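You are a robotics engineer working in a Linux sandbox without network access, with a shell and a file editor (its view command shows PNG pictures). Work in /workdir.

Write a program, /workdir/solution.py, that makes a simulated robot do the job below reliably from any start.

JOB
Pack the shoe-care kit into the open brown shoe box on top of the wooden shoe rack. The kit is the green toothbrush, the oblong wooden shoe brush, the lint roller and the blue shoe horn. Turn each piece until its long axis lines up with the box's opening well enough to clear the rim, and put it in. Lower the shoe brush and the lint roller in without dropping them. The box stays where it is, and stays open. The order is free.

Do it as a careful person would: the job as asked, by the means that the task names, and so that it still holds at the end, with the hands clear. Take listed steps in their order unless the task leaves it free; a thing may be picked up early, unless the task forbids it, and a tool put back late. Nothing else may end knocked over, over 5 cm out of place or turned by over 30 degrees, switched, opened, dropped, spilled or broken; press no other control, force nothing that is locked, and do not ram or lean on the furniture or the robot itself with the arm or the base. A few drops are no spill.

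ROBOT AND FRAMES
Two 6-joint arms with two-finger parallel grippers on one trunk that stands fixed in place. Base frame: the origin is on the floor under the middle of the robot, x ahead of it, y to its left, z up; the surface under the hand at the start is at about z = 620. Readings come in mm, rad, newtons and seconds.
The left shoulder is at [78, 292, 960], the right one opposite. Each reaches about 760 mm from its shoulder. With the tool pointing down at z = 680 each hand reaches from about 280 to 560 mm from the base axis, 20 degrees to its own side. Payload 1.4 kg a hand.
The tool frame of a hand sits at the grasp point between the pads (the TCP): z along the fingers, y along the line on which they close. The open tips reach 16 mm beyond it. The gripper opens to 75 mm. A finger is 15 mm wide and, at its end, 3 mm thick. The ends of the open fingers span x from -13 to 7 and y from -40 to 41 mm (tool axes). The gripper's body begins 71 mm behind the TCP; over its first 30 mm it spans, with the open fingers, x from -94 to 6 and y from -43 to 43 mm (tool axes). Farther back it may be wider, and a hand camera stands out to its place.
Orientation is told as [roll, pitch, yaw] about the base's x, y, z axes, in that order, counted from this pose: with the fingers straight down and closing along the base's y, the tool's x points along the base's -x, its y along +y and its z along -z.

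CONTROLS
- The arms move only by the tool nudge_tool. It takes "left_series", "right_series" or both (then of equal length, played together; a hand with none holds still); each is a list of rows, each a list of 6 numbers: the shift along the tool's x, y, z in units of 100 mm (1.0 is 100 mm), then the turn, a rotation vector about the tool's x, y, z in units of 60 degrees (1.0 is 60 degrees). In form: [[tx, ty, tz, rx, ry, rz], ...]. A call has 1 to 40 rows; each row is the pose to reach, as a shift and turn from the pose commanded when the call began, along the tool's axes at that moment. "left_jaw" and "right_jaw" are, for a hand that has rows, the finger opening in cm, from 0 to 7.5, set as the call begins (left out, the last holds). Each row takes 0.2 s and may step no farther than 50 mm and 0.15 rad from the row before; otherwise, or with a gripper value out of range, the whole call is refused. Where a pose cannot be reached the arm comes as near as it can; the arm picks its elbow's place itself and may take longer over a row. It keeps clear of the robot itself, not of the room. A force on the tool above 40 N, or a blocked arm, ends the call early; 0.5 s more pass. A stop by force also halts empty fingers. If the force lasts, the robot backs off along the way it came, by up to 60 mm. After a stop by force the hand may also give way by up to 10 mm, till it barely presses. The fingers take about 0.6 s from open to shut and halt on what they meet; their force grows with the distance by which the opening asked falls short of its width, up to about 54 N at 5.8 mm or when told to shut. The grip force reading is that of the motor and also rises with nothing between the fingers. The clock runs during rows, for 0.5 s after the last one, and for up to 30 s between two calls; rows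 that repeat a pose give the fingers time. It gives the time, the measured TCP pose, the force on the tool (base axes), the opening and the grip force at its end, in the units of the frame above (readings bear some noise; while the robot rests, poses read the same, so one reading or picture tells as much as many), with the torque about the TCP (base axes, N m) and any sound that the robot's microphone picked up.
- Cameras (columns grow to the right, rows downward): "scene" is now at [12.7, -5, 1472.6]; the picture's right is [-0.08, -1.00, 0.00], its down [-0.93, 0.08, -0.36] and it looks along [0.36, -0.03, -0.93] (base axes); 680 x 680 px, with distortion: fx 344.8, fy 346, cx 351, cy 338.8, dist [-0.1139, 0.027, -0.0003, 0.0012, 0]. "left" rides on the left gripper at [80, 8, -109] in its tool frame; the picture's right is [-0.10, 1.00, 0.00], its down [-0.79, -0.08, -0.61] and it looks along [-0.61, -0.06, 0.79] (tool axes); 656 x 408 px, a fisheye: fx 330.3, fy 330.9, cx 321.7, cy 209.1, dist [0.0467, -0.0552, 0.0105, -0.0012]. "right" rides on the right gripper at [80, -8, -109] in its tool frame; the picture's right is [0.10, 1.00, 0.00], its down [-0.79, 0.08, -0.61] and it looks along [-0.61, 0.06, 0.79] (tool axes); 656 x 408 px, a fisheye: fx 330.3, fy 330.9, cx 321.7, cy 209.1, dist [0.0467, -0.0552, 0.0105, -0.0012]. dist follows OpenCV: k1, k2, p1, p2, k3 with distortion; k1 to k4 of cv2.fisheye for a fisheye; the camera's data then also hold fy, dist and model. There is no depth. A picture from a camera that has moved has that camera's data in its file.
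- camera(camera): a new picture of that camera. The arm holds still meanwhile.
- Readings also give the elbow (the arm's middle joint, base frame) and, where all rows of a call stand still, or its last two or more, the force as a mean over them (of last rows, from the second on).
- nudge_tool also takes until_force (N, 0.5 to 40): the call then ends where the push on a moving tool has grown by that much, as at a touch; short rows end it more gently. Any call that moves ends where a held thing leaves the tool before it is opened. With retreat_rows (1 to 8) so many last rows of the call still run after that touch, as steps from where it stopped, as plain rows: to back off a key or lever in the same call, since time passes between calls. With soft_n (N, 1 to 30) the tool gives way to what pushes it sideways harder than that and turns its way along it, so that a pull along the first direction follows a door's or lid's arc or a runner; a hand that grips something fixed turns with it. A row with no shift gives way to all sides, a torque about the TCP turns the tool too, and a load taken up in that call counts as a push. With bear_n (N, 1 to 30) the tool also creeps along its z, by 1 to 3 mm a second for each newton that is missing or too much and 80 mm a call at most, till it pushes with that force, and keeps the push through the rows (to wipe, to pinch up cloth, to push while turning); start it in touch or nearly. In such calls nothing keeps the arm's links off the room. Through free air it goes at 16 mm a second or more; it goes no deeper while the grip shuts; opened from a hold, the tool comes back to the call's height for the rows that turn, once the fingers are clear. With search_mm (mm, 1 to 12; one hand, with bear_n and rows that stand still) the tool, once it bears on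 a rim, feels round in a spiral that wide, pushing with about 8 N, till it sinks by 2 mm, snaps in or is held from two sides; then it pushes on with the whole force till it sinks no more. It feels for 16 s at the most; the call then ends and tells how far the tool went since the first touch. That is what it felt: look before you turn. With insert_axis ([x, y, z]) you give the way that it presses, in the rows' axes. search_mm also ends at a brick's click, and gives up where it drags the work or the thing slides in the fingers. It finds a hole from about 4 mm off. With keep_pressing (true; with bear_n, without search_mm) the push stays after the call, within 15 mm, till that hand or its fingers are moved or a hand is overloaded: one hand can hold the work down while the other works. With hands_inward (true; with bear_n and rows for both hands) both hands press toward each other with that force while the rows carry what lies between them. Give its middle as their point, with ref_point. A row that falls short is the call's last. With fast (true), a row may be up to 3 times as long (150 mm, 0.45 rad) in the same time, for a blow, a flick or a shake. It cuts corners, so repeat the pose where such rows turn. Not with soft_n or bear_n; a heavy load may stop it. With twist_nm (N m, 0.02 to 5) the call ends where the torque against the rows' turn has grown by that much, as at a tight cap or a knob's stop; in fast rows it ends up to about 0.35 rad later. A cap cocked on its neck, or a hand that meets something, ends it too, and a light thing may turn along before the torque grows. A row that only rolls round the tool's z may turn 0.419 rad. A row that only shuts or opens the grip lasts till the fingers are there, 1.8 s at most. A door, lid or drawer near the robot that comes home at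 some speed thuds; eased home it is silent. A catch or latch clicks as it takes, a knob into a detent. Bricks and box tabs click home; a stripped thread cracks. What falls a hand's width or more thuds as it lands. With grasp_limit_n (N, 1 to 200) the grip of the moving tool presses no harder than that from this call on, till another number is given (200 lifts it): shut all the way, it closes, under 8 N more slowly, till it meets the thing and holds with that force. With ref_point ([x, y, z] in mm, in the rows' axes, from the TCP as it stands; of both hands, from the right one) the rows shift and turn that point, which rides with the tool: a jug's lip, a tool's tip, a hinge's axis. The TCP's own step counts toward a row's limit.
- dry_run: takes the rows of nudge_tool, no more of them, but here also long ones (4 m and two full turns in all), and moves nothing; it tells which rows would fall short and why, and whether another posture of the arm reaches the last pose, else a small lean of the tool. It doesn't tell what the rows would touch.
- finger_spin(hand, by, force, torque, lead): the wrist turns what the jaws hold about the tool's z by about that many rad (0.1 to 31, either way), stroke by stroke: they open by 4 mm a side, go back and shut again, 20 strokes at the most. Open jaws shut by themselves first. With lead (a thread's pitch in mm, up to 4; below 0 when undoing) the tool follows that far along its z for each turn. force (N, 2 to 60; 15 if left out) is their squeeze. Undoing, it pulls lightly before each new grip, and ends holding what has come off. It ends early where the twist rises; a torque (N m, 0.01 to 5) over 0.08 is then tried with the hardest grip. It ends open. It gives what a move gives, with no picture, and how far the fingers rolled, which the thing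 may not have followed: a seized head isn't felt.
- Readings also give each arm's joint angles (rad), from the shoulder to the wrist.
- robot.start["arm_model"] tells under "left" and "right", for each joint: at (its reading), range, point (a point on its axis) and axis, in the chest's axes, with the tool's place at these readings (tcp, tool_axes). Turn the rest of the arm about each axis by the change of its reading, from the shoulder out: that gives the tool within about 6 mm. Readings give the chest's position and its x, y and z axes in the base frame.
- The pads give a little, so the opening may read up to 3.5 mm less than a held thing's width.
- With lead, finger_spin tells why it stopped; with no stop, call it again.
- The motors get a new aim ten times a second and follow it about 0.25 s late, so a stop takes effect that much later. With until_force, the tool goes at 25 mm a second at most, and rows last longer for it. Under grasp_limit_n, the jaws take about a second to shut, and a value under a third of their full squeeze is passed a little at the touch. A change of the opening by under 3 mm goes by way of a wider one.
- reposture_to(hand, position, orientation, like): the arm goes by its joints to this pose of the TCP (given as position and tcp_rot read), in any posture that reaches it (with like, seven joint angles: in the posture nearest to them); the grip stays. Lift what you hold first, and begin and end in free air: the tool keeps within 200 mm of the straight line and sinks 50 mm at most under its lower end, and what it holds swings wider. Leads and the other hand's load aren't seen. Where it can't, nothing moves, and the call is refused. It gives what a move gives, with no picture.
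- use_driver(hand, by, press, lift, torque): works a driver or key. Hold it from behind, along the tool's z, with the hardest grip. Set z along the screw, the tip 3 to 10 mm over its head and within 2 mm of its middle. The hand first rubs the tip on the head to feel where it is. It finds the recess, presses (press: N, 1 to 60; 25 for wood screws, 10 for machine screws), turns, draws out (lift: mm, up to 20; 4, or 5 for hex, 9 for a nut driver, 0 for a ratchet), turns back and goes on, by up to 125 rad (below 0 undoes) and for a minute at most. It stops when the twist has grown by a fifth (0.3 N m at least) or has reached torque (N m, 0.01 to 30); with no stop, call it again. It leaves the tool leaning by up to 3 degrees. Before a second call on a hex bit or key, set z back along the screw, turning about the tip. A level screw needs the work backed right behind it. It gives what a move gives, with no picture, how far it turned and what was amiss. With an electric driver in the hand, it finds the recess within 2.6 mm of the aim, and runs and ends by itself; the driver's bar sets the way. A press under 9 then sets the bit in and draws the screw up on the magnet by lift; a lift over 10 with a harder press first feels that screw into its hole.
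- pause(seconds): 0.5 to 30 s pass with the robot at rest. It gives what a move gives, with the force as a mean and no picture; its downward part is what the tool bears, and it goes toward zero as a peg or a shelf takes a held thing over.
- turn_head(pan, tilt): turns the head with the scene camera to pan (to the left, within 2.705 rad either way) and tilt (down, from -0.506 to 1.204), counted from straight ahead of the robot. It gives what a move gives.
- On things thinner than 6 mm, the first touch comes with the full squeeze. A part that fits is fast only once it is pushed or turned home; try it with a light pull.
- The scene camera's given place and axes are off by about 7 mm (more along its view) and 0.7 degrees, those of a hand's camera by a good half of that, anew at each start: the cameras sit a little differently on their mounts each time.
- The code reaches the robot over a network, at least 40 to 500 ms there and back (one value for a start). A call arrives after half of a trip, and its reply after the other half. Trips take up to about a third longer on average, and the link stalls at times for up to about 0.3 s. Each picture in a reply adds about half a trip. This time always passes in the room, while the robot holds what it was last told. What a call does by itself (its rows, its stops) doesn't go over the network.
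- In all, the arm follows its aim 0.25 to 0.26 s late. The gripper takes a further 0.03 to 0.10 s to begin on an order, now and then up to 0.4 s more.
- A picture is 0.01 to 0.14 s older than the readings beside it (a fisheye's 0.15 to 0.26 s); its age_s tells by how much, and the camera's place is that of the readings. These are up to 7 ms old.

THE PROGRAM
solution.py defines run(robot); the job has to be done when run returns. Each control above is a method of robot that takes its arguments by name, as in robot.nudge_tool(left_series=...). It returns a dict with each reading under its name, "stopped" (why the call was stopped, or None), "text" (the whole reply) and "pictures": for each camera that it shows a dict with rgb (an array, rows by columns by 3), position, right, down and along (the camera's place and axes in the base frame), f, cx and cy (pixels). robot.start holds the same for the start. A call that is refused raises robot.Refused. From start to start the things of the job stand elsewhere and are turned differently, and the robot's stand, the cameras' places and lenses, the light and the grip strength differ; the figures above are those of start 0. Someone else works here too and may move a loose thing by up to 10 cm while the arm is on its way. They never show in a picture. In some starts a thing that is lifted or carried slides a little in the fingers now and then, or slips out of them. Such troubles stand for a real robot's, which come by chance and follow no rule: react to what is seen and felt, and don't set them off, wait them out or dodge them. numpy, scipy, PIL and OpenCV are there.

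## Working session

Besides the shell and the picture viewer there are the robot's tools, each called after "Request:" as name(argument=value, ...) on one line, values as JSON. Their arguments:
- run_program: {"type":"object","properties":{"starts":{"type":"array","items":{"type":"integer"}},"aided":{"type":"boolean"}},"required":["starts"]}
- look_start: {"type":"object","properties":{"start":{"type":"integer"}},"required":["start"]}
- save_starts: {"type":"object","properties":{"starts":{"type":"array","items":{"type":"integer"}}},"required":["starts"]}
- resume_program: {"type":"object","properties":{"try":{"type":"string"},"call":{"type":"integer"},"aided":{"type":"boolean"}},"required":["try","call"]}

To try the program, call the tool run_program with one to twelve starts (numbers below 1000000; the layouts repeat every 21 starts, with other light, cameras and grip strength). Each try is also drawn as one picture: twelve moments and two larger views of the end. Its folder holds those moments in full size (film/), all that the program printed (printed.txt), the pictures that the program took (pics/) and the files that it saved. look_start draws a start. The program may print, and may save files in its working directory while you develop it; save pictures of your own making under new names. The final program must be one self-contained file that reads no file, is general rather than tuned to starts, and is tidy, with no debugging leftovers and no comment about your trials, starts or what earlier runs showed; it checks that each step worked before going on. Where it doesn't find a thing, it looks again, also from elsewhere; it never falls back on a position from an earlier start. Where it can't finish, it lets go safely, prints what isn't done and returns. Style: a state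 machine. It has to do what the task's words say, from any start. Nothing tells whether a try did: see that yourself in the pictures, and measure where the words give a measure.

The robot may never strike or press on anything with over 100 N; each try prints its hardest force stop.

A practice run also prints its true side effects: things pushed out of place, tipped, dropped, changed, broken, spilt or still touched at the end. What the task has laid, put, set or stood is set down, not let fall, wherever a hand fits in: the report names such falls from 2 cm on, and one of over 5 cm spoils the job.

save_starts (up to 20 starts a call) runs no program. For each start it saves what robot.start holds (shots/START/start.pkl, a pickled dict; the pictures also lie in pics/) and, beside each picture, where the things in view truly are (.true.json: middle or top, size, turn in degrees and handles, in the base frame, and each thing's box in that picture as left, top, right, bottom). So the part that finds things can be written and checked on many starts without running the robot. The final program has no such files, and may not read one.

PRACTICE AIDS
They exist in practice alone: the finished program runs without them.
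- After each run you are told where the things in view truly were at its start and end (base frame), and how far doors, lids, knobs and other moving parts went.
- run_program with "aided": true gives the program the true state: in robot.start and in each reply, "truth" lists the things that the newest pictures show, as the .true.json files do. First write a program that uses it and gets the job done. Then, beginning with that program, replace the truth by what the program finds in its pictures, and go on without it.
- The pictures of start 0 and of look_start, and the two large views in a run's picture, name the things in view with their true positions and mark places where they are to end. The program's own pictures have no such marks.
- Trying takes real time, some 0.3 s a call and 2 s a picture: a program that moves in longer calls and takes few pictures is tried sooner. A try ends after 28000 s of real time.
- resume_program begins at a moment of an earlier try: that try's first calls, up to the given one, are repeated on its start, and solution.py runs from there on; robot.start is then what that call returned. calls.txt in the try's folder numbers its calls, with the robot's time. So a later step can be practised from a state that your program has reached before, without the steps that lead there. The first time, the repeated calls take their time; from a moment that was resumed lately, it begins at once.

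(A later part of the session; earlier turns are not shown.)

```bash
cd /workdir && grep -v "learn\|jaw" runs/018_start2110/trace.txt | cut -c1-190 | head -220
```

```text
[0 t0] SURVEY 
[1 t3]   move l 1 [280 410 960   0   0   0] ok err [-1.2  2.1 -0.3] sag [ 1.2 -2.1  0.3] w 74.9
[2 t4]   move r 1 [ 280 -410  960    0    0    0] ok err [-1.3 -0.5  0.9] sag [ 1.3  0.5 -0.9] w 74.9
[4 t6]   head rack [479 -52 620  -1] 0.78 box [480 -50 620  89] 0.73 
[4 t6]   search shoe horn  [ 527 -351  628  -98] 0.94/1.00 
[4 t6]   search toothbrush  [ 465 -351  628  -92] 0.86/1.00 
[4 t6]   search lint roller  [518 237 646 -90] 0.84/1.00 
[4 t6]   search shoe brush  [409 216 641  52] 0.84/1.00 
[6 t12]   move l 1 [354 178 950   0   0   0] ok err [ 0.7 -4.  -1.5] sag [0.5 1.9 1.8] w 74.9
[7 t12]   view l sure rack 0.71/0.75 box 0.75/0.92 [478 -49 620  89] 
[7 t12]   track lint roller True [515 236 646 -91] 0.85/1.00 
[7 t12]   track shoe brush True [416 206 641  54] 0.70/1.00 
[9 t15]   move l 2 [280 410 960   0   0   0] ok err [-1.3  1.6  1.7] sag [1.8 0.3 0.1] w 74.9
[10 t17]   move r 1 [ 354 -282  950    0    0    0] ok err [ 0.4 -0.7 -3. ] sag [0.9 1.2 2.1] w 74.9
[11 t17]   view r sure rack 0.70/0.73 box 0.71/0.92 [477 -50 620  89] 
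[11 t17]   track shoe horn True [ 523 -351  628  -99] 0.92/0.88 
[11 t17]   track toothbrush True [ 461 -351  628  -92] 0.86/1.00 
[11 t17] CHOOSE 
[11 t17] APPROACH shoe horn r lane 0 strain 0.34 grip [-29.   2.   5.  12.] spot [-7.  8. 21.  1.  1.]
[13 t23]   move r 1 [ 525 -327  792    5   -3  -99] ok err [-0.1  1.   4.3] sag [ 0.9  0.3 -2.3] w 74.9
[14 t23]   view r sure rack 0.78/0.30 box 0.00/0.00 [477 -50 620  89] 
[14 t23]   track shoe horn True [ 522 -350  628  -98] 0.92/1.00 
[14 t23] DESCEND shoe horn r lane 0 strain 0.34 grip [-30.   2.   5.  12.] spot [-9. 12. 21. -2.  1.]
[16 t26]   move r 1 [ 524 -325  792    5   -2  -98] ok err [-0.7  0.4 -0.6] sag [ 1.6 -0.1 -1.7] w 67.8
[22 t33]   feel [ 524 -325  682    5   -2  -98] ok err [ 3.3 -0.2  0.6] w 67.8
[23 t33]   view r sure rack 0.77/0.24 box 0.00/0.00 [477 -50 620  89] 
[23 t33]   track shoe horn True [ 522 -350  628  -98] 0.89/1.00 
[24 t34]   move r 1 [ 524 -325  677    5   -2  -98] ok err [ 0.8 -0.4 -1.4] sag [ 0.8  0.3 -0.3] w 67.8
[27 t37]   feel [ 525 -322  647    5   -2  -98] ok err [ 0.3  0.8 -0.3] w 67.8
[28 t37]   view r sure rack 0.83/0.14 box 0.00/0.00 [477 -50 620  89] 
[28 t37]   track shoe horn True [ 522 -349  628  -98] 0.85/0.81 
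[31 t40]   feel [ 526 -320  617    5   -2  -98] TOUCH err [ 0.8 -1.5 23.6] w 68.2
[31 t40]   touch [ 526 -320  637    5   -2  -98] height 3.6 err [ 0.8 -1.5  3.6] press 9.0 w 68.2
[31 t40] GRIP 
[32 t42] LIFT 
[33 t45]   move r 1 [ 505 -321  793    5   -2  -98] ok err [-2.9  0.7 -4.6] sag [ 3.7 -0.4  4.3] w 44.5
[34 t45]   view r sure rack 0.73/0.30 box 0.00/0.00 [477 -50 620  89] 
[34 t45]   held shoe horn  change [-0.3  0.8  3.7] [ 0.   1.2 -0.7] 0.81/0.64 [ 500 -348  776  -97] 
[34 t45] CARRY 
[35 t49]   move r 3 [452 -60 797   2   6 -67] ok err [ 3.9 -1.1  5.1] sag [-0.3  0.6 -0.7] w 44.5
[36 t49]   view r sure rack 0.80/0.21 box 0.59/0.44 [477 -49 620  89] 
[36 t49]   held shoe horn  change [ 0.1  0.2 -0.2] [ 0.   0.2 -0.1] 0.86/0.63 [470 -89 790 -67] 
[36 t49] LOWER shoe horn r lane 0 strain 0.32 grip [-30.   2.   5.  12.] spot [-36.  13.  25.  -5.   0.]
[37 t50]   move r 1 [452 -59 797   2   6 -67] ok err [-0.4 -1.4 -1.2] sag [0.1 2.  0.5] w 44.5
[43 t58]   feel [452 -59 693   2   6 -67] ok err [-0.1  1.7  0.6] w 44.5
[44 t58]   view r sure rack 0.00/0.00 box 0.53/0.16 [477 -49 620  89] 
[44 t58]   held shoe horn  change [-0.   0.   1.1] [ 0.   0.9 -0. ] 0.85/0.65 [463 -83 679 -66] 
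[45 t59]   move r 1 [452 -63 685   1   6 -66] ok err [-0.4  1.8  0.8] sag [ 0.5  0.2 -0.4] w 44.5
[47 t61]   feel [452 -63 665   1   6 -66] ok err [-0.3  1.2 -0.6] w 44.5
[53 t66]   feel [452 -63 623   1   6 -66] TOUCH err [ 1.4  2.  22.5] w 44.5
[53 t66]   touch [452 -63 643   1   6 -66] height 2.5 err [1.4 2.  2.5] press 8.6 w 44.5
[53 t66] RELEASE shoe horn r lane 0 strain 0.32 grip [-30.   2.   5.  12.] spot [-39.  12.  25.  -6.   0.]
[56 t70]   move r 1 [453 -61 663   1   7 -66] ok err [-5.3 -2.1 -5.9] sag [5.8 2.5 5.5] w 58.6
[57 t73]   move r 1 [447 -63 802   1   8 -66] ok err [5.7 1.7 2.2] sag [0.1 0.7 3.3] w 58.6
[57 t73] CONFIRM 
[59 t74]   view r sure rack 0.78/0.17 box 0.59/0.42 [478 -49 620  89] 
[59 t74]   track shoe horn True [462 -89 631 -64] 0.92/1.00 
[59 t74] CHOOSE 
[59 t74] APPROACH toothbrush r lane 0 strain 0.25 grip [-29.   1.   3.  13.] spot [  4. -32.  18. -12.  -1.]
[61 t79]   move r 1 [ 462 -325  792    3   -1  -92] ok err [-2.1  1.2  0.5] sag [ 2.3 -0.5  2.7] w 74.6
[62 t79]   view r sure rack 0.82/0.29 box 0.00/0.00 [478 -49 620  89] 
[62 t79]   track toothbrush True [ 461 -352  628  -91] 0.85/1.00 
[62 t79] DESCEND toothbrush r lane 0 strain 0.21 grip [-29.  -0.   2.  13.] spot [  4. -38.  16. -13.   0.]
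[64 t82]   move r 1 [ 462 -325  792    2    0  -91] ok err [1.3 0.9 2.6] sag [ 1.  -1.4  0.2] w 39.7
[70 t89]   feel [ 462 -325  681    2    0  -91] ok err [ 0.8 -0.3  0.5] w 39.7
[71 t89]   view r sure rack 0.82/0.26 box 0.00/0.00 [478 -49 620  89] 
[71 t89]   track toothbrush True [ 461 -351  628  -91] 0.85/1.00 
[72 t90]   move r 1 [ 462 -324  676    2    0  -91] ok err [ 1.  -1.5 -0.6] sag [-0.1  0.1  0.8] w 39.7
[75 t93]   feel [ 462 -323  646    2    0  -91] ok err [-0.3 -0.3 -0.1] w 39.7
[76 t93]   view r sure rack 0.82/0.17 box 0.00/0.00 [478 -49 620  89] 
[76 t93]   track toothbrush True [ 461 -350  628  -91] 0.88/0.82 
[79 t96]   feel [ 462 -321  616    2    0  -91] TOUCH err [ 0.  -1.9 23.2] w 39.4
[79 t96]   touch [ 462 -321  636    2    0  -91] height 3.2 err [ 0.  -1.9  3.2] press 8.3 w 39.4
[79 t96] GRIP 
[80 t97] LIFT 
[81 t101]   move r 1 [ 467 -324  793    2    0  -91] ok err [-1.9  0.7 -2.3] sag [ 1.8 -0.6  3.1] w 13.4
[82 t101]   view r sure rack 0.81/0.31 box 0.00/0.00 [478 -49 620  89] 
[82 t101]   held toothbrush  change [ 1.  -0.4  1.5] [0.1 3.2 0.8] 0.83/0.46 [ 464 -349  782  -92] 
[82 t101] CARRY 
[84 t109]   move r 2 [525 -70 793   4 -14 101] ok err [ 1.8 -0.2  2.8] sag [ 0.  -0.5  0.4] w 13.4
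[85 t109]   view r sure rack 0.84/0.21 box 0.72/0.39 [478 -48 620  89] 
[85 t109]   held toothbrush  change [0.1 0.7 0.6] [-0.   1.2 -0.6] 0.87/0.49 [522 -46 785 101] 
[85 t109] LOWER toothbrush r lane 0 strain 0.21 grip [-29.  -0.   2.  13.] spot [  9. -44.  11. -15.  -0.]
[86 t110]   move r 1 [525 -66 793   5 -14 100] ok err [1.  0.7 0.2] sag [-0.9 -1.2  0.1] w 13.4
[92 t117]   feel [525 -66 690   5 -14 100] ok err [-1.9 -1.4 -0.1] w 13.4
[93 t117]   view r sure rack 0.00/0.00 box 0.64/0.14 [479 -48 620  89] 
[93 t117]   held toothbrush  change [-0.   0.3  0.4] [ 0.   0.1 -0. ] 0.86/0.49 [519 -41 681 100] 
[94 t119]   move r 1 [525 -66 682   5 -14 101] ok err [-0.7 -0.6  0.5] sag [-0.3 -0.6 -0.4] w 13.4
[96 t121]   feel [525 -66 662   5 -14 101] ok err [-1.1 -0.5 -0.7] w 13.4
[101 t126]   feel [525 -66 620   5 -14 101] TOUCH err [ 3.5  1.3 29. ] w 13.4
[101 t126]   touch [525 -66 640   5 -14 101] height 9.0 err [3.5 1.3 9. ] press 10.6 w 13.4
[101 t126] RELEASE toothbrush r lane 0 strain 0.21 grip [-29.  -0.   2.  13.] spot [  9. -44.  11. -15.  -0.]
[104 t129]   move r 1 [526 -66 665   5 -15 101] ok err [-2.1 -1.7 -5. ] sag [1.7 1.1 4.7] w 27.2
[105 t132]   move r 1 [524 -68 802   4 -15 101] ok err [ 0.4 -0.   0.3] sag [1.3 1.2 4.3] w 27.2
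[105 t132] CONFIRM 
[107 t133]   view r sure rack 0.80/0.09 box 0.69/0.46 [480 -48 620  89] 
[107 t133]   track toothbrush True [530 -39 633 101] 0.85/1.00 
[107 t133] CHOOSE 
[107 t133] APPROACH lint roller l lane -1 strain 0.38 grip [-48.   2.  -3.  12.] spot [-14. -31.   6.  26.   2.]
[109 t144]   move r 1 [ 280 -410  960    0    0    0] ok err [-0.4  2.1  4.5] sag [ 1.8 -0.9 -0.2] w 74.9
[110 t148]   move l 1 [514 285 792  -3  -2 -91] ok err [ 2.2 -0.8  1.1] sag [-0.4  1.1 -0.9] w 74.9
[111 t148]   view l sure rack 0.78/0.35 box 0.66/0.29 [481 -50 620  89] 
[111 t148]   track lint roller True [515 233 646 -91] 0.72/1.00 
[111 t148] DESCEND lint roller l lane -1 strain 0.37 grip [-45.   3.  -3.  12.] spot [-14. -32.   6.  26.   1.]
[114 t151]   move l 1 [514 280 792  -3  -3 -92] ok err [ 2.8 -1.1  1.7] sag [0.6 0.5 1.7] w 50.9
[120 t159]   feel [514 280 692  -3  -3 -92] ok err [ 1.9 -0.1  2.2] w 50.9
[121 t159]   view l sure rack 0.71/0.34 box 0.31/0.07 [480 -50 620  89] 
[121 t159]   track lint roller True [514 235 646 -91] 0.65/0.89 
[122 t160]   move l 1 [514 282 687  -3  -3 -91] ok err [-0.2 -0.6  1.7] sag [ 0.7  1.  -0. ] w 50.9
[126 t164]   feel [515 280 647  -3  -3 -91] ok err [ 0.7 -0.6 -0. ] w 50.9
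[127 t164]   view l sure rack 0.75/0.30 box 0.00/0.00 [480 -50 620  89] 
[127 t164]   track lint roller True [515 235 646 -91] 0.62/0.64 
[127 t164] GRIP 
[128 t165] LIFT 
[129 t169]   move l 1 [517 301 803  -3  -2 -91] ok err [-3.6  1.6 -7. ] sag [ 4.3 -0.5  6.9] w 27.8
[130 t169]   view l sure rack 0.80/0.41 box 0.11/0.04 [480 -51 620  89] 
[130 t169]   held lint roller  change [-0.1 -0.4 -2.9] [ 0.  -0.9 -0. ] 0.71/0.29 [512 255 798 -91] 
[130 t169] CARRY 
[131 t173]   move l 1 [508 -20 803   1 -27 -85] ok err [-1.7  1.3  2.5] sag [ 6.  -1.7  4.4] w 27.8
[132 t173]   view l sure rack 0.82/0.14 box 0.51/0.36 [481 -51 620  89] 
[132 t173]   held lint roller  change [ 0.3  0.8 -0.5] [ 0.   0.4 -0.4] 0.72/0.30 [511 -64 806 -84] 
[132 t173] LOWER lint roller l lane -1 strain 0.37 grip [-45.   3.  -3.  12.] spot [-15. -32.   6.  26.   1.]
[133 t174]   move l 1 [509 -21 802   1 -26 -86] ok err [ 0.5  0.7 -0.4] sag [ 5.5 -2.4  4.9] w 27.8
[139 t181]   feel [509 -21 698   1 -26 -86] ok err [-0.5  0.1 -0.4] w 27.8
[140 t181]   view l sure rack 0.00/0.00 box 0.63/0.20 [481 -51 620  89] 
[140 t181]   held lint roller  change [  0.4  -0.6 -14.1] [  0.1 -12.3   0.3] 0.73/0.19 [505 -65 708 -91] 
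[141 t184]   move l 1 [518   1 687  11 -33 -89] ok err [ 1.8 -0.6  0.9] sag [ 3.6 -1.8  4. ] w 27.8
[143 t186]   feel [518   1 667  11 -33 -89] TOUCH err [ 6.2 -5.2 10.6] w 27.8
[144 t188]   move l 1 [524  -4 797  10 -35 -88] ok err [-0.4  1.  -5.9] sag [ 4.  -2.8  9.9] w 27.8
[145 t188]   view l sure rack 0.77/0.08 box 0.33/0.39 [481 -51 620  89] 
[145 t188]   held lint roller  change [-0.1  0.5  1.8] [-0.   2.4 -0.2] 0.64/0.19 [521 -48 794 -90] 
[145 t188] CARRY 
[146 t191]   move l 1 [511   1 798  11 -33 -84] ok err [-1.6  0.8 -0.6] sag [ 5.6 -3.5 10.6] w 27.8
[147 t191]   view l sure rack 0.80/0.11 box 0.51/0.37 [481 -53 620  89] 
[147 t191]   held lint roller  change [ 1.  -0.2 -5.4] [ 0.  -3.4  0.1] 0.77/0.17 [506 -43 807 -88] 
[147 t191] LOWER lint roller l lane -1 strain 0.50 grip [-45.   3.  -3.  12.] spot [ 10. -29.   4.  35.  -1.]
[149 t193]   move l 1 [513   3 794  13 -34 -84] ok err [ 0.4 -0.1 -0.2] sag [ 3.5 -1.2  5. ] w 27.8
[155 t200]   feel [513   3 693  13 -34 -84] ok err [-0.1  1.9  0.8] w 27.8
[156 t200]   view l sure rack 0.00/0.00 box 0.58/0.14 [482 -53 620  89] 
[156 t200]   held lint roller  change [-0.5 -0.1  1.7] [-0.   2.   0.2] 0.80/0.18 [511 -42 700 -86] 
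[157 t201]   move l 1 [512  -1 685  12 -34 -83] ok err [-1.4  0.5 -0. ] sag [ 4.9 -1.6  5. ] w 27.8
[159 t203]   feel [512  -1 665  12 -34 -83] ok err [ 4.4 -3.9  7.4] w 27.8
[161 t205]   feel [512  -1 623  12 -34 -83] TOUCH err [ 8.1 -6.5 47. ] w 27.8
[161 t205]   touch [512  -1 643  12 -34 -83] height 27.0 err [ 8.1 -6.5 27. ] press 7.5 w 27.8
[162 t208]   move l 1 [520  -7 793  10 -35 -82] ok err [-1.1  2.2 -7. ] sag [ 6.1 -3.7 12. ] w 27.8
[163 t208]   view l sure rack 0.75/0.09 box 0.40/0.32 [483 -53 620  89] 
[163 t208]   held lint roller  change [-0.   0.3  1.1] [-0.   1.  -0.2] 0.75/0.17 [517 -52 794 -85] 
[163 t208] CARRY 
[164 t210]   move l 1 [513  -4 794  10 -34 -83] ok err [-0.9  0.4  1.6] sag [ 6.9 -4.1 10.5] w 27.8
[165 t210]   view l sure rack 0.77/0.10 box 0.42/0.35 [483 -53 620  89] 
[165 t210]   held lint roller  change [-0.1 -0.1  1.4] [0.  1.5 0. ] 0.73/0.18 [512 -50 802 -85] 
[165 t210] LOWER lint roller l lane -1 strain 0.49 grip [-45.   3.  -3.  12.] spot [ -1. -30.   6.  35.  -1.]
[166 t211]   move l 1 [514  -8 794   9 -34 -84] ok err [ 2.4 -1.9  1.5] sag [ 4.4 -2.2  8.9] w 27.8
[172 t218]   feel [514  -8 693   9 -34 -84] ok err [-1.6  0.5  2.5] w 27.8
[173 t218]   view l sure rack 0.00/0.00 box 0.59/0.15 [483 -53 620  89] 
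[173 t218]   held lint roller  change [-0.2 -0.1  0.5] [0.  0.2 0.1] 0.79/0.18 [511 -54 702 -86] 
[174 t220]   move l 1 [514  -9 685   9 -34 -84] ok err [ 0.3 -0.1  2.8] sag [ 4.1 -2.1  6.1] w 27.8
[177 t222]   feel [514  -9 665   9 -34 -84] ok err [ 0.9 -0.9  4.1] w 27.8
[179 t224]   feel [514  -9 623   9 -34 -84] TOUCH err [ 3.3 -2.9 44. ] w 27.8
[179 t224]   touch [514  -9 643   9 -34 -84] height 24.0 err [ 3.3 -2.9 24. ] press 7.1 w 27.8
[179 t224] RELEASE lint roller l lane -1 strain 0.49 grip [-45.   3.  -3.  12.] spot [ -1. -30.   6.  35.  -1.]
[182 t228]   move l 1 [509 -15 681   8 -35 -83] ok err [0.9 0.3 0.6] sag [ 3.2 -2.3  5.5] w 41.6
[183 t230]   move l 1 [510 -14 802   7 -35 -83] ok err [ 2.2 -1.9  1.7] sag [ 1.  -0.4  3.8] w 41.6
[183 t230] CONFIRM 
[185 t231]   view l sure rack 0.75/0.10 box 0.66/0.42 [483 -53 620  89] 
[185 t231]   track lint roller True [513 -54 654 -82] 0.65/0.77 
[185 t231] CHOOSE 
[185 t231] APPROACH shoe brush l lane 0 strain 0.53 grip [25.  4. 11.  8.] spot [-31.  32. -16.   1.  -0.]
[187 t240]   move l 1 [439 231 792  -7  10  54] ok err [2.3 0.4 5.3] sag [-1.4 -0.9 -1.5] w 74.6
[188 t240]   view l sure rack 0.82/0.26 box 0.80/0.36 [483 -53 620  89] 
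[188 t240]   track shoe brush True [407 215 641  53] 0.83/0.86 
[188 t240] DESCEND shoe brush l lane 0 strain 0.52 grip [27.  2. 13.  8.] spot [-31.  32. -16.   1.  -1.]
[191 t244]   move l 1 [431 244 792  -9   9  53] ok err [ 1.8 -1.1 -0.9] sag [ 0.8 -0.6  3.4] w 66.6
[196 t250]   feel [431 244 696  -9   9  53] ok err [ 3.5 -0.2  4.4] w 66.6
[197 t250]   view l sure rack 0.80/0.22 box 0.86/0.16 [483 -53 620  89] 
[197 t250]   track shoe brush True [407 216 641  53] 0.81/0.77 
[198 t251]   move l 1 [430 244 691  -9   9  53] ok err [-0.7 -0.8  3. ] sag [1.5 0.2 0.4] w 66.6
[202 t255]   feel [424 238 652  -9   9  53] ok err [-2.  -0.7 -0.9] w 66.6
[203 t255]   view l sure rack 0.80/0.14 box 0.85/0.10 [483 -53 620  89] 
[203 t255]   track shoe brush True [381 180 641  53] 0.75/0.56 
[203 t255] BACK_OFF 
[205 t258]   move l 1 [426 240 666  -9  10  53] ok err [-1.4 -0.7 -1.4] sag [2.9 0.9 1.8] w 66.6
[206 t260]   move l 1 [424 239 802  -9  10  53] ok err [1.7 1.6 1.3] sag [ 1.2 -0.8  0.5] w 66.6
[208 t262]   view l sure rack 0.83/0.27 box 0.78/0.38 [483 -53 620  89] 
[208 t262]   track shoe brush True [408 215 641  53] 0.80/0.95 
[208 t262] CHOOSE 
[208 t262] APPROACH shoe brush l lane 0 strain 0.52 grip [25.  2. 17.  9.] spot [-31.  33. -17.  -1.  -2.]
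[210 t265]   move l 1 [432 244 792 -12  12  53] ok err [ 1.6 -0.7  1.8] sag [-0.4 -0.2 -1.3] w 74.6
[211 t265]   view l sure rack 0.82/0.26 box 0.79/0.38 [483 -53 620  89] 
[211 t265]   track shoe brush True [407 215 641  53] 0.81/0.93 
[211 t265] DESCEND shoe brush l lane 0 strain 0.52 grip [26.  2. 13. 10.] spot [-31.  33. -16.   2.  -2.]
[214 t269]   move l 1 [430 243 792  -9   9  53] ok err [1.7 0.1 1.3] sag [ 0.5 -1.1  2.1] w 69.8
[219 t275]   feel [430 243 696  -9   9  53] ok err [ 2.2 -0.9  3.4] w 69.8
[220 t275]   view l sure rack 0.81/0.21 box 0.86/0.16 [483 -53 620  89] 
[220 t275]   track shoe brush True [408 216 641  53] 0.81/0.79 
[221 t276]   move l 1 [430 244 691  -9   9  53] ok err [1.3 0.2 2.6] sag [-0.7 -1.3 -0.5] w 69.8
[225 t280]   feel [424 237 652  -9   9  53] ok err [-0.6 -1.3 -0.8] w 69.8
[226 t280]   view l sure rack 0.79/0.15 box 0.86/0.11 [483 -53 620  89] 
[226 t280]   track shoe brush True [380 179 641  53] 0.77/0.57 
[226 t280] BACK_OFF 
[228 t283]   move l 1 [426 238 666  -9   9  53] ok err [ 3.5 -1.2  0.3] sag [-4.2 -0.1 -0.9] w 69.8
[229 t285]   move l 1 [430 237 802  -9   9  53] ok err [-5.1 -0.3 -1.5] sag [0.9 0.4 0.6] w 69.8
[231 t286]   view l sure rack 0.84/0.26 box 0.78/0.33 [483 -53 620  89] 
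[231 t286]   track shoe brush True [407 213 641  53] 0.80/0.97 
[231 t286] CHOOSE 
[231 t286] APPROACH shoe brush l lane 0 strain 0.51 grip [27.  0. 11. 11.] spot [-10.  35. -14.   4.  -2.]
[233 t290]   move l 1 [428 242 792  -8   6  53] ok err [ 0.3 -0.6 -1.3] sag [0.6 1.  1.9] w 74.6
[234 t290]   view l sure rack 0.84/0.26 box 0.79/0.30 [484 -52 620  90] 
[234 t290]   track shoe brush True [408 215 641  53] 0.79/0.86 
[234 t290] DESCEND shoe brush l lane 0 strain 0.51 grip [27. -0. 11. 11.] spot [-10.  35. -14.   5.  -3.]
[236 t292]   move l 1 [430 244 792  -9   7  53] ok err [0.5 0.2 2.8] sag [-0.   0.8 -0.9] w 74.6
[241 t298]   feel [430 244 696  -9   7  53] ok err [ 1.2  0.  -1.1] w 74.6
[242 t298]   view l sure rack 0.81/0.21 box 0.86/0.16 [484 -52 620  90] 
[242 t298]   track shoe brush True [408 216 641  53] 0.82/0.78 
[243 t300]   move l 1 [429 245 691  -9   7  53] ok err [ 0.5 -0.1 -1.7] sag [-0.4  0.9  0.8] w 74.6
[247 t304]   feel [424 238 652  -9   7  53] ok err [-2.8 -0.1 -1.5] w 74.6
[248 t304]   view l sure rack 0.80/0.15 box 0.86/0.11 [484 -52 620  89] 
[248 t304]   track shoe brush True [410 219 641  54] 0.69/0.74 
[248 t304] GRIP 
[249 t305] LIFT 
```

```bash
cd /workdir && grep -v "learn\|jaw" runs/018_start2110/trace.txt | cut -c1-190 | tail -n +220; ls runs/018_start2110 runs/018_start2110/pics | head -100; cat runs/018_start2110/printed.txt
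```

```text
[249 t305] LIFT 
[250 t308]   move l 1 [423 238 809  -9   7  53] ok err [-2.1  1.4 -2. ] sag [ 1.7 -0.5  2.8] w 49.0
[251 t308]   view l sure rack 0.66/0.25 box 0.79/0.31 [484 -53 620  89] 
[251 t308]   held shoe brush  change [ 3.  -0.5 -0.9] [ 0.   2.1 -0.2] 0.89/0.51 [405 219 797  53] 
[251 t308] CARRY 
[252 t312]   move l 1 [457 -59 810  -8   4  73] ok err [-0.5  1.6 -1.5] sag [ 2.3 -2.1  4.3] w 49.0
[253 t312]   view l sure rack 0.79/0.16 box 0.70/0.39 [483 -53 620  90] 
[253 t312]   held shoe brush  change [-0.5  0.4 -0.6] [ 0.   1.4 -0.2] 0.91/0.49 [450 -80 796  74] 
[253 t312] LOWER shoe brush l lane 0 strain 0.53 grip [27. -0. 11. 11.] spot [-29.  32. -16.   2.   1.]
[254 t314]   move l 1 [458 -58 809  -8   5  74] ok err [-0.3 -0.6 -2.9] sag [ 2.5 -1.5  7.2] w 49.0
[260 t321]   feel [458 -58 705  -8   5  74] ok err [ 2.2 -0.7  5.7] w 49.0
[261 t321]   view l sure rack 0.82/0.12 box 0.64/0.23 [483 -53 620  90] 
[261 t321]   held shoe brush  change [-0.8 -0.  -0.6] [-0.   0.8  0.1] 0.91/0.49 [452 -82 701  74] 
[262 t322]   move l 1 [457 -60 698  -8   5  74] ok err [ 2.4 -1.3  2.9] sag [ 0.  -0.2  4.2] w 49.0
[265 t325]   feel [457 -60 678  -8   5  74] ok err [-1.8  1.   0.6] w 49.0
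[269 t329]   feel [457 -60 636  -8   5  74] TOUCH err [ 0.4 -0.7 32.8] w 49.0
[269 t329]   touch [457 -60 656  -8   5  74] height 12.8 err [ 0.4 -0.7 12.8] press 9.1 w 49.0
[269 t329] RELEASE shoe brush l lane 0 strain 0.52 grip [27. -0. 11. 11.] spot [-30.  33. -16.   2.   2.]
[272 t333]   move l 1 [458 -58 686  -8   6  74] ok err [-2.   2.6  0.3] sag [ 2.1 -2.7  3.9] w 63.0
[273 t335]   move l 1 [456 -55 802  -8   6  73] ok err [ 1.   0.6 -0.2] sag [ 1.1 -3.3  4.2] w 63.0
[273 t335] CONFIRM 
[275 t336]   view l sure rack 0.79/0.13 box 0.67/0.34 [483 -52 620  90] 
[275 t336]   track shoe brush True [450 -87 655  73] 0.82/0.86 
[275 t336] CHOOSE 
[275 t336] INSPECT 
[276 t340]   move l 1 [280 410 960   0   0   0] ok err [ 1.1 -1.8  3.7] sag [ 0.  -1.5  0.4] w 74.9
[278 t341]   head rack [479 -52 620  -1] 0.82 box [487 -50 620  89] 0.74 
[278 t341]   search shoe horn  [337 226 628 -91] 0.06/1.00 
[278 t341]   search toothbrush  [ 328 -427  628   81] 0.11/1.00 
[278 t341]   search lint roller  [ 316 -406  646  -75] 0.20/1.00 
[278 t341]   search shoe brush  [338 -15 641  88] 0.46/1.00 
[278 t341] The kit is packed.
[278 t341] surv choo | horn OK |brush OK |oller desc grip lift carr lowe carr lowe carr lowe rele conf choo |brush desc back choo |brush desc back choo |brush OK insp calls 278 t 340.8 real 
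runs/018_start2110:
calls.txt
film
film.png
log.pkl
moves.pkl
pics
printed.txt
solution.py
trace.txt
views.pkl

runs/018_start2110/pics:
000_left.json
000_left.png
000_right.json
000_right.png
000_scene.json
000_scene.png
005_scene.json
005_scene.png
006_left.json
006_left.png
009_left.json
009_left.png
010_right.json
010_right.png
013_right.json
013_right.png
017_right.json
017_right.png
028_right.json
028_right.png
034_right.json
034_right.png
041_right.json
041_right.png
044_right.json
044_right.png
053_right.json
053_right.png
071_right.json
071_right.png
075_right.json
075_right.png
085_right.json
085_right.png
091_right.json
091_right.png
099_right.json
099_right.png
103_right.json
103_right.png
112_right.json
112_right.png
128_right.json
128_right.png
134_left.json
134_left.png
145_left.json
145_left.png
151_left.json
151_left.png
155_left.json
155_left.png
157_left.json
157_left.png
166_left.json
166_left.png
172_left.json
172_left.png
174_left.json
174_left.png
184_left.json
184_left.png
192_left.json
192_left.png
194_left.json
194_left.png
203_left.json
203_left.png
216_left.json
216_left.png
220_left.json
220_left.png
229_left.json
229_left.png
236_left.json
236_left.png
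241_left.json
241_left.png
244_left.json
244_left.png
254_left.json
254_left.png
260_left.json
260_left.png
266_left.json
266_left.png
269_left.json
The kit is packed.
surv choo | horn OK |brush OK |oller desc grip lift carr lowe carr lowe carr lowe rele conf choo |brush desc back choo |brush desc back choo |brush OK insp calls 278 t 340.8 real 455
```

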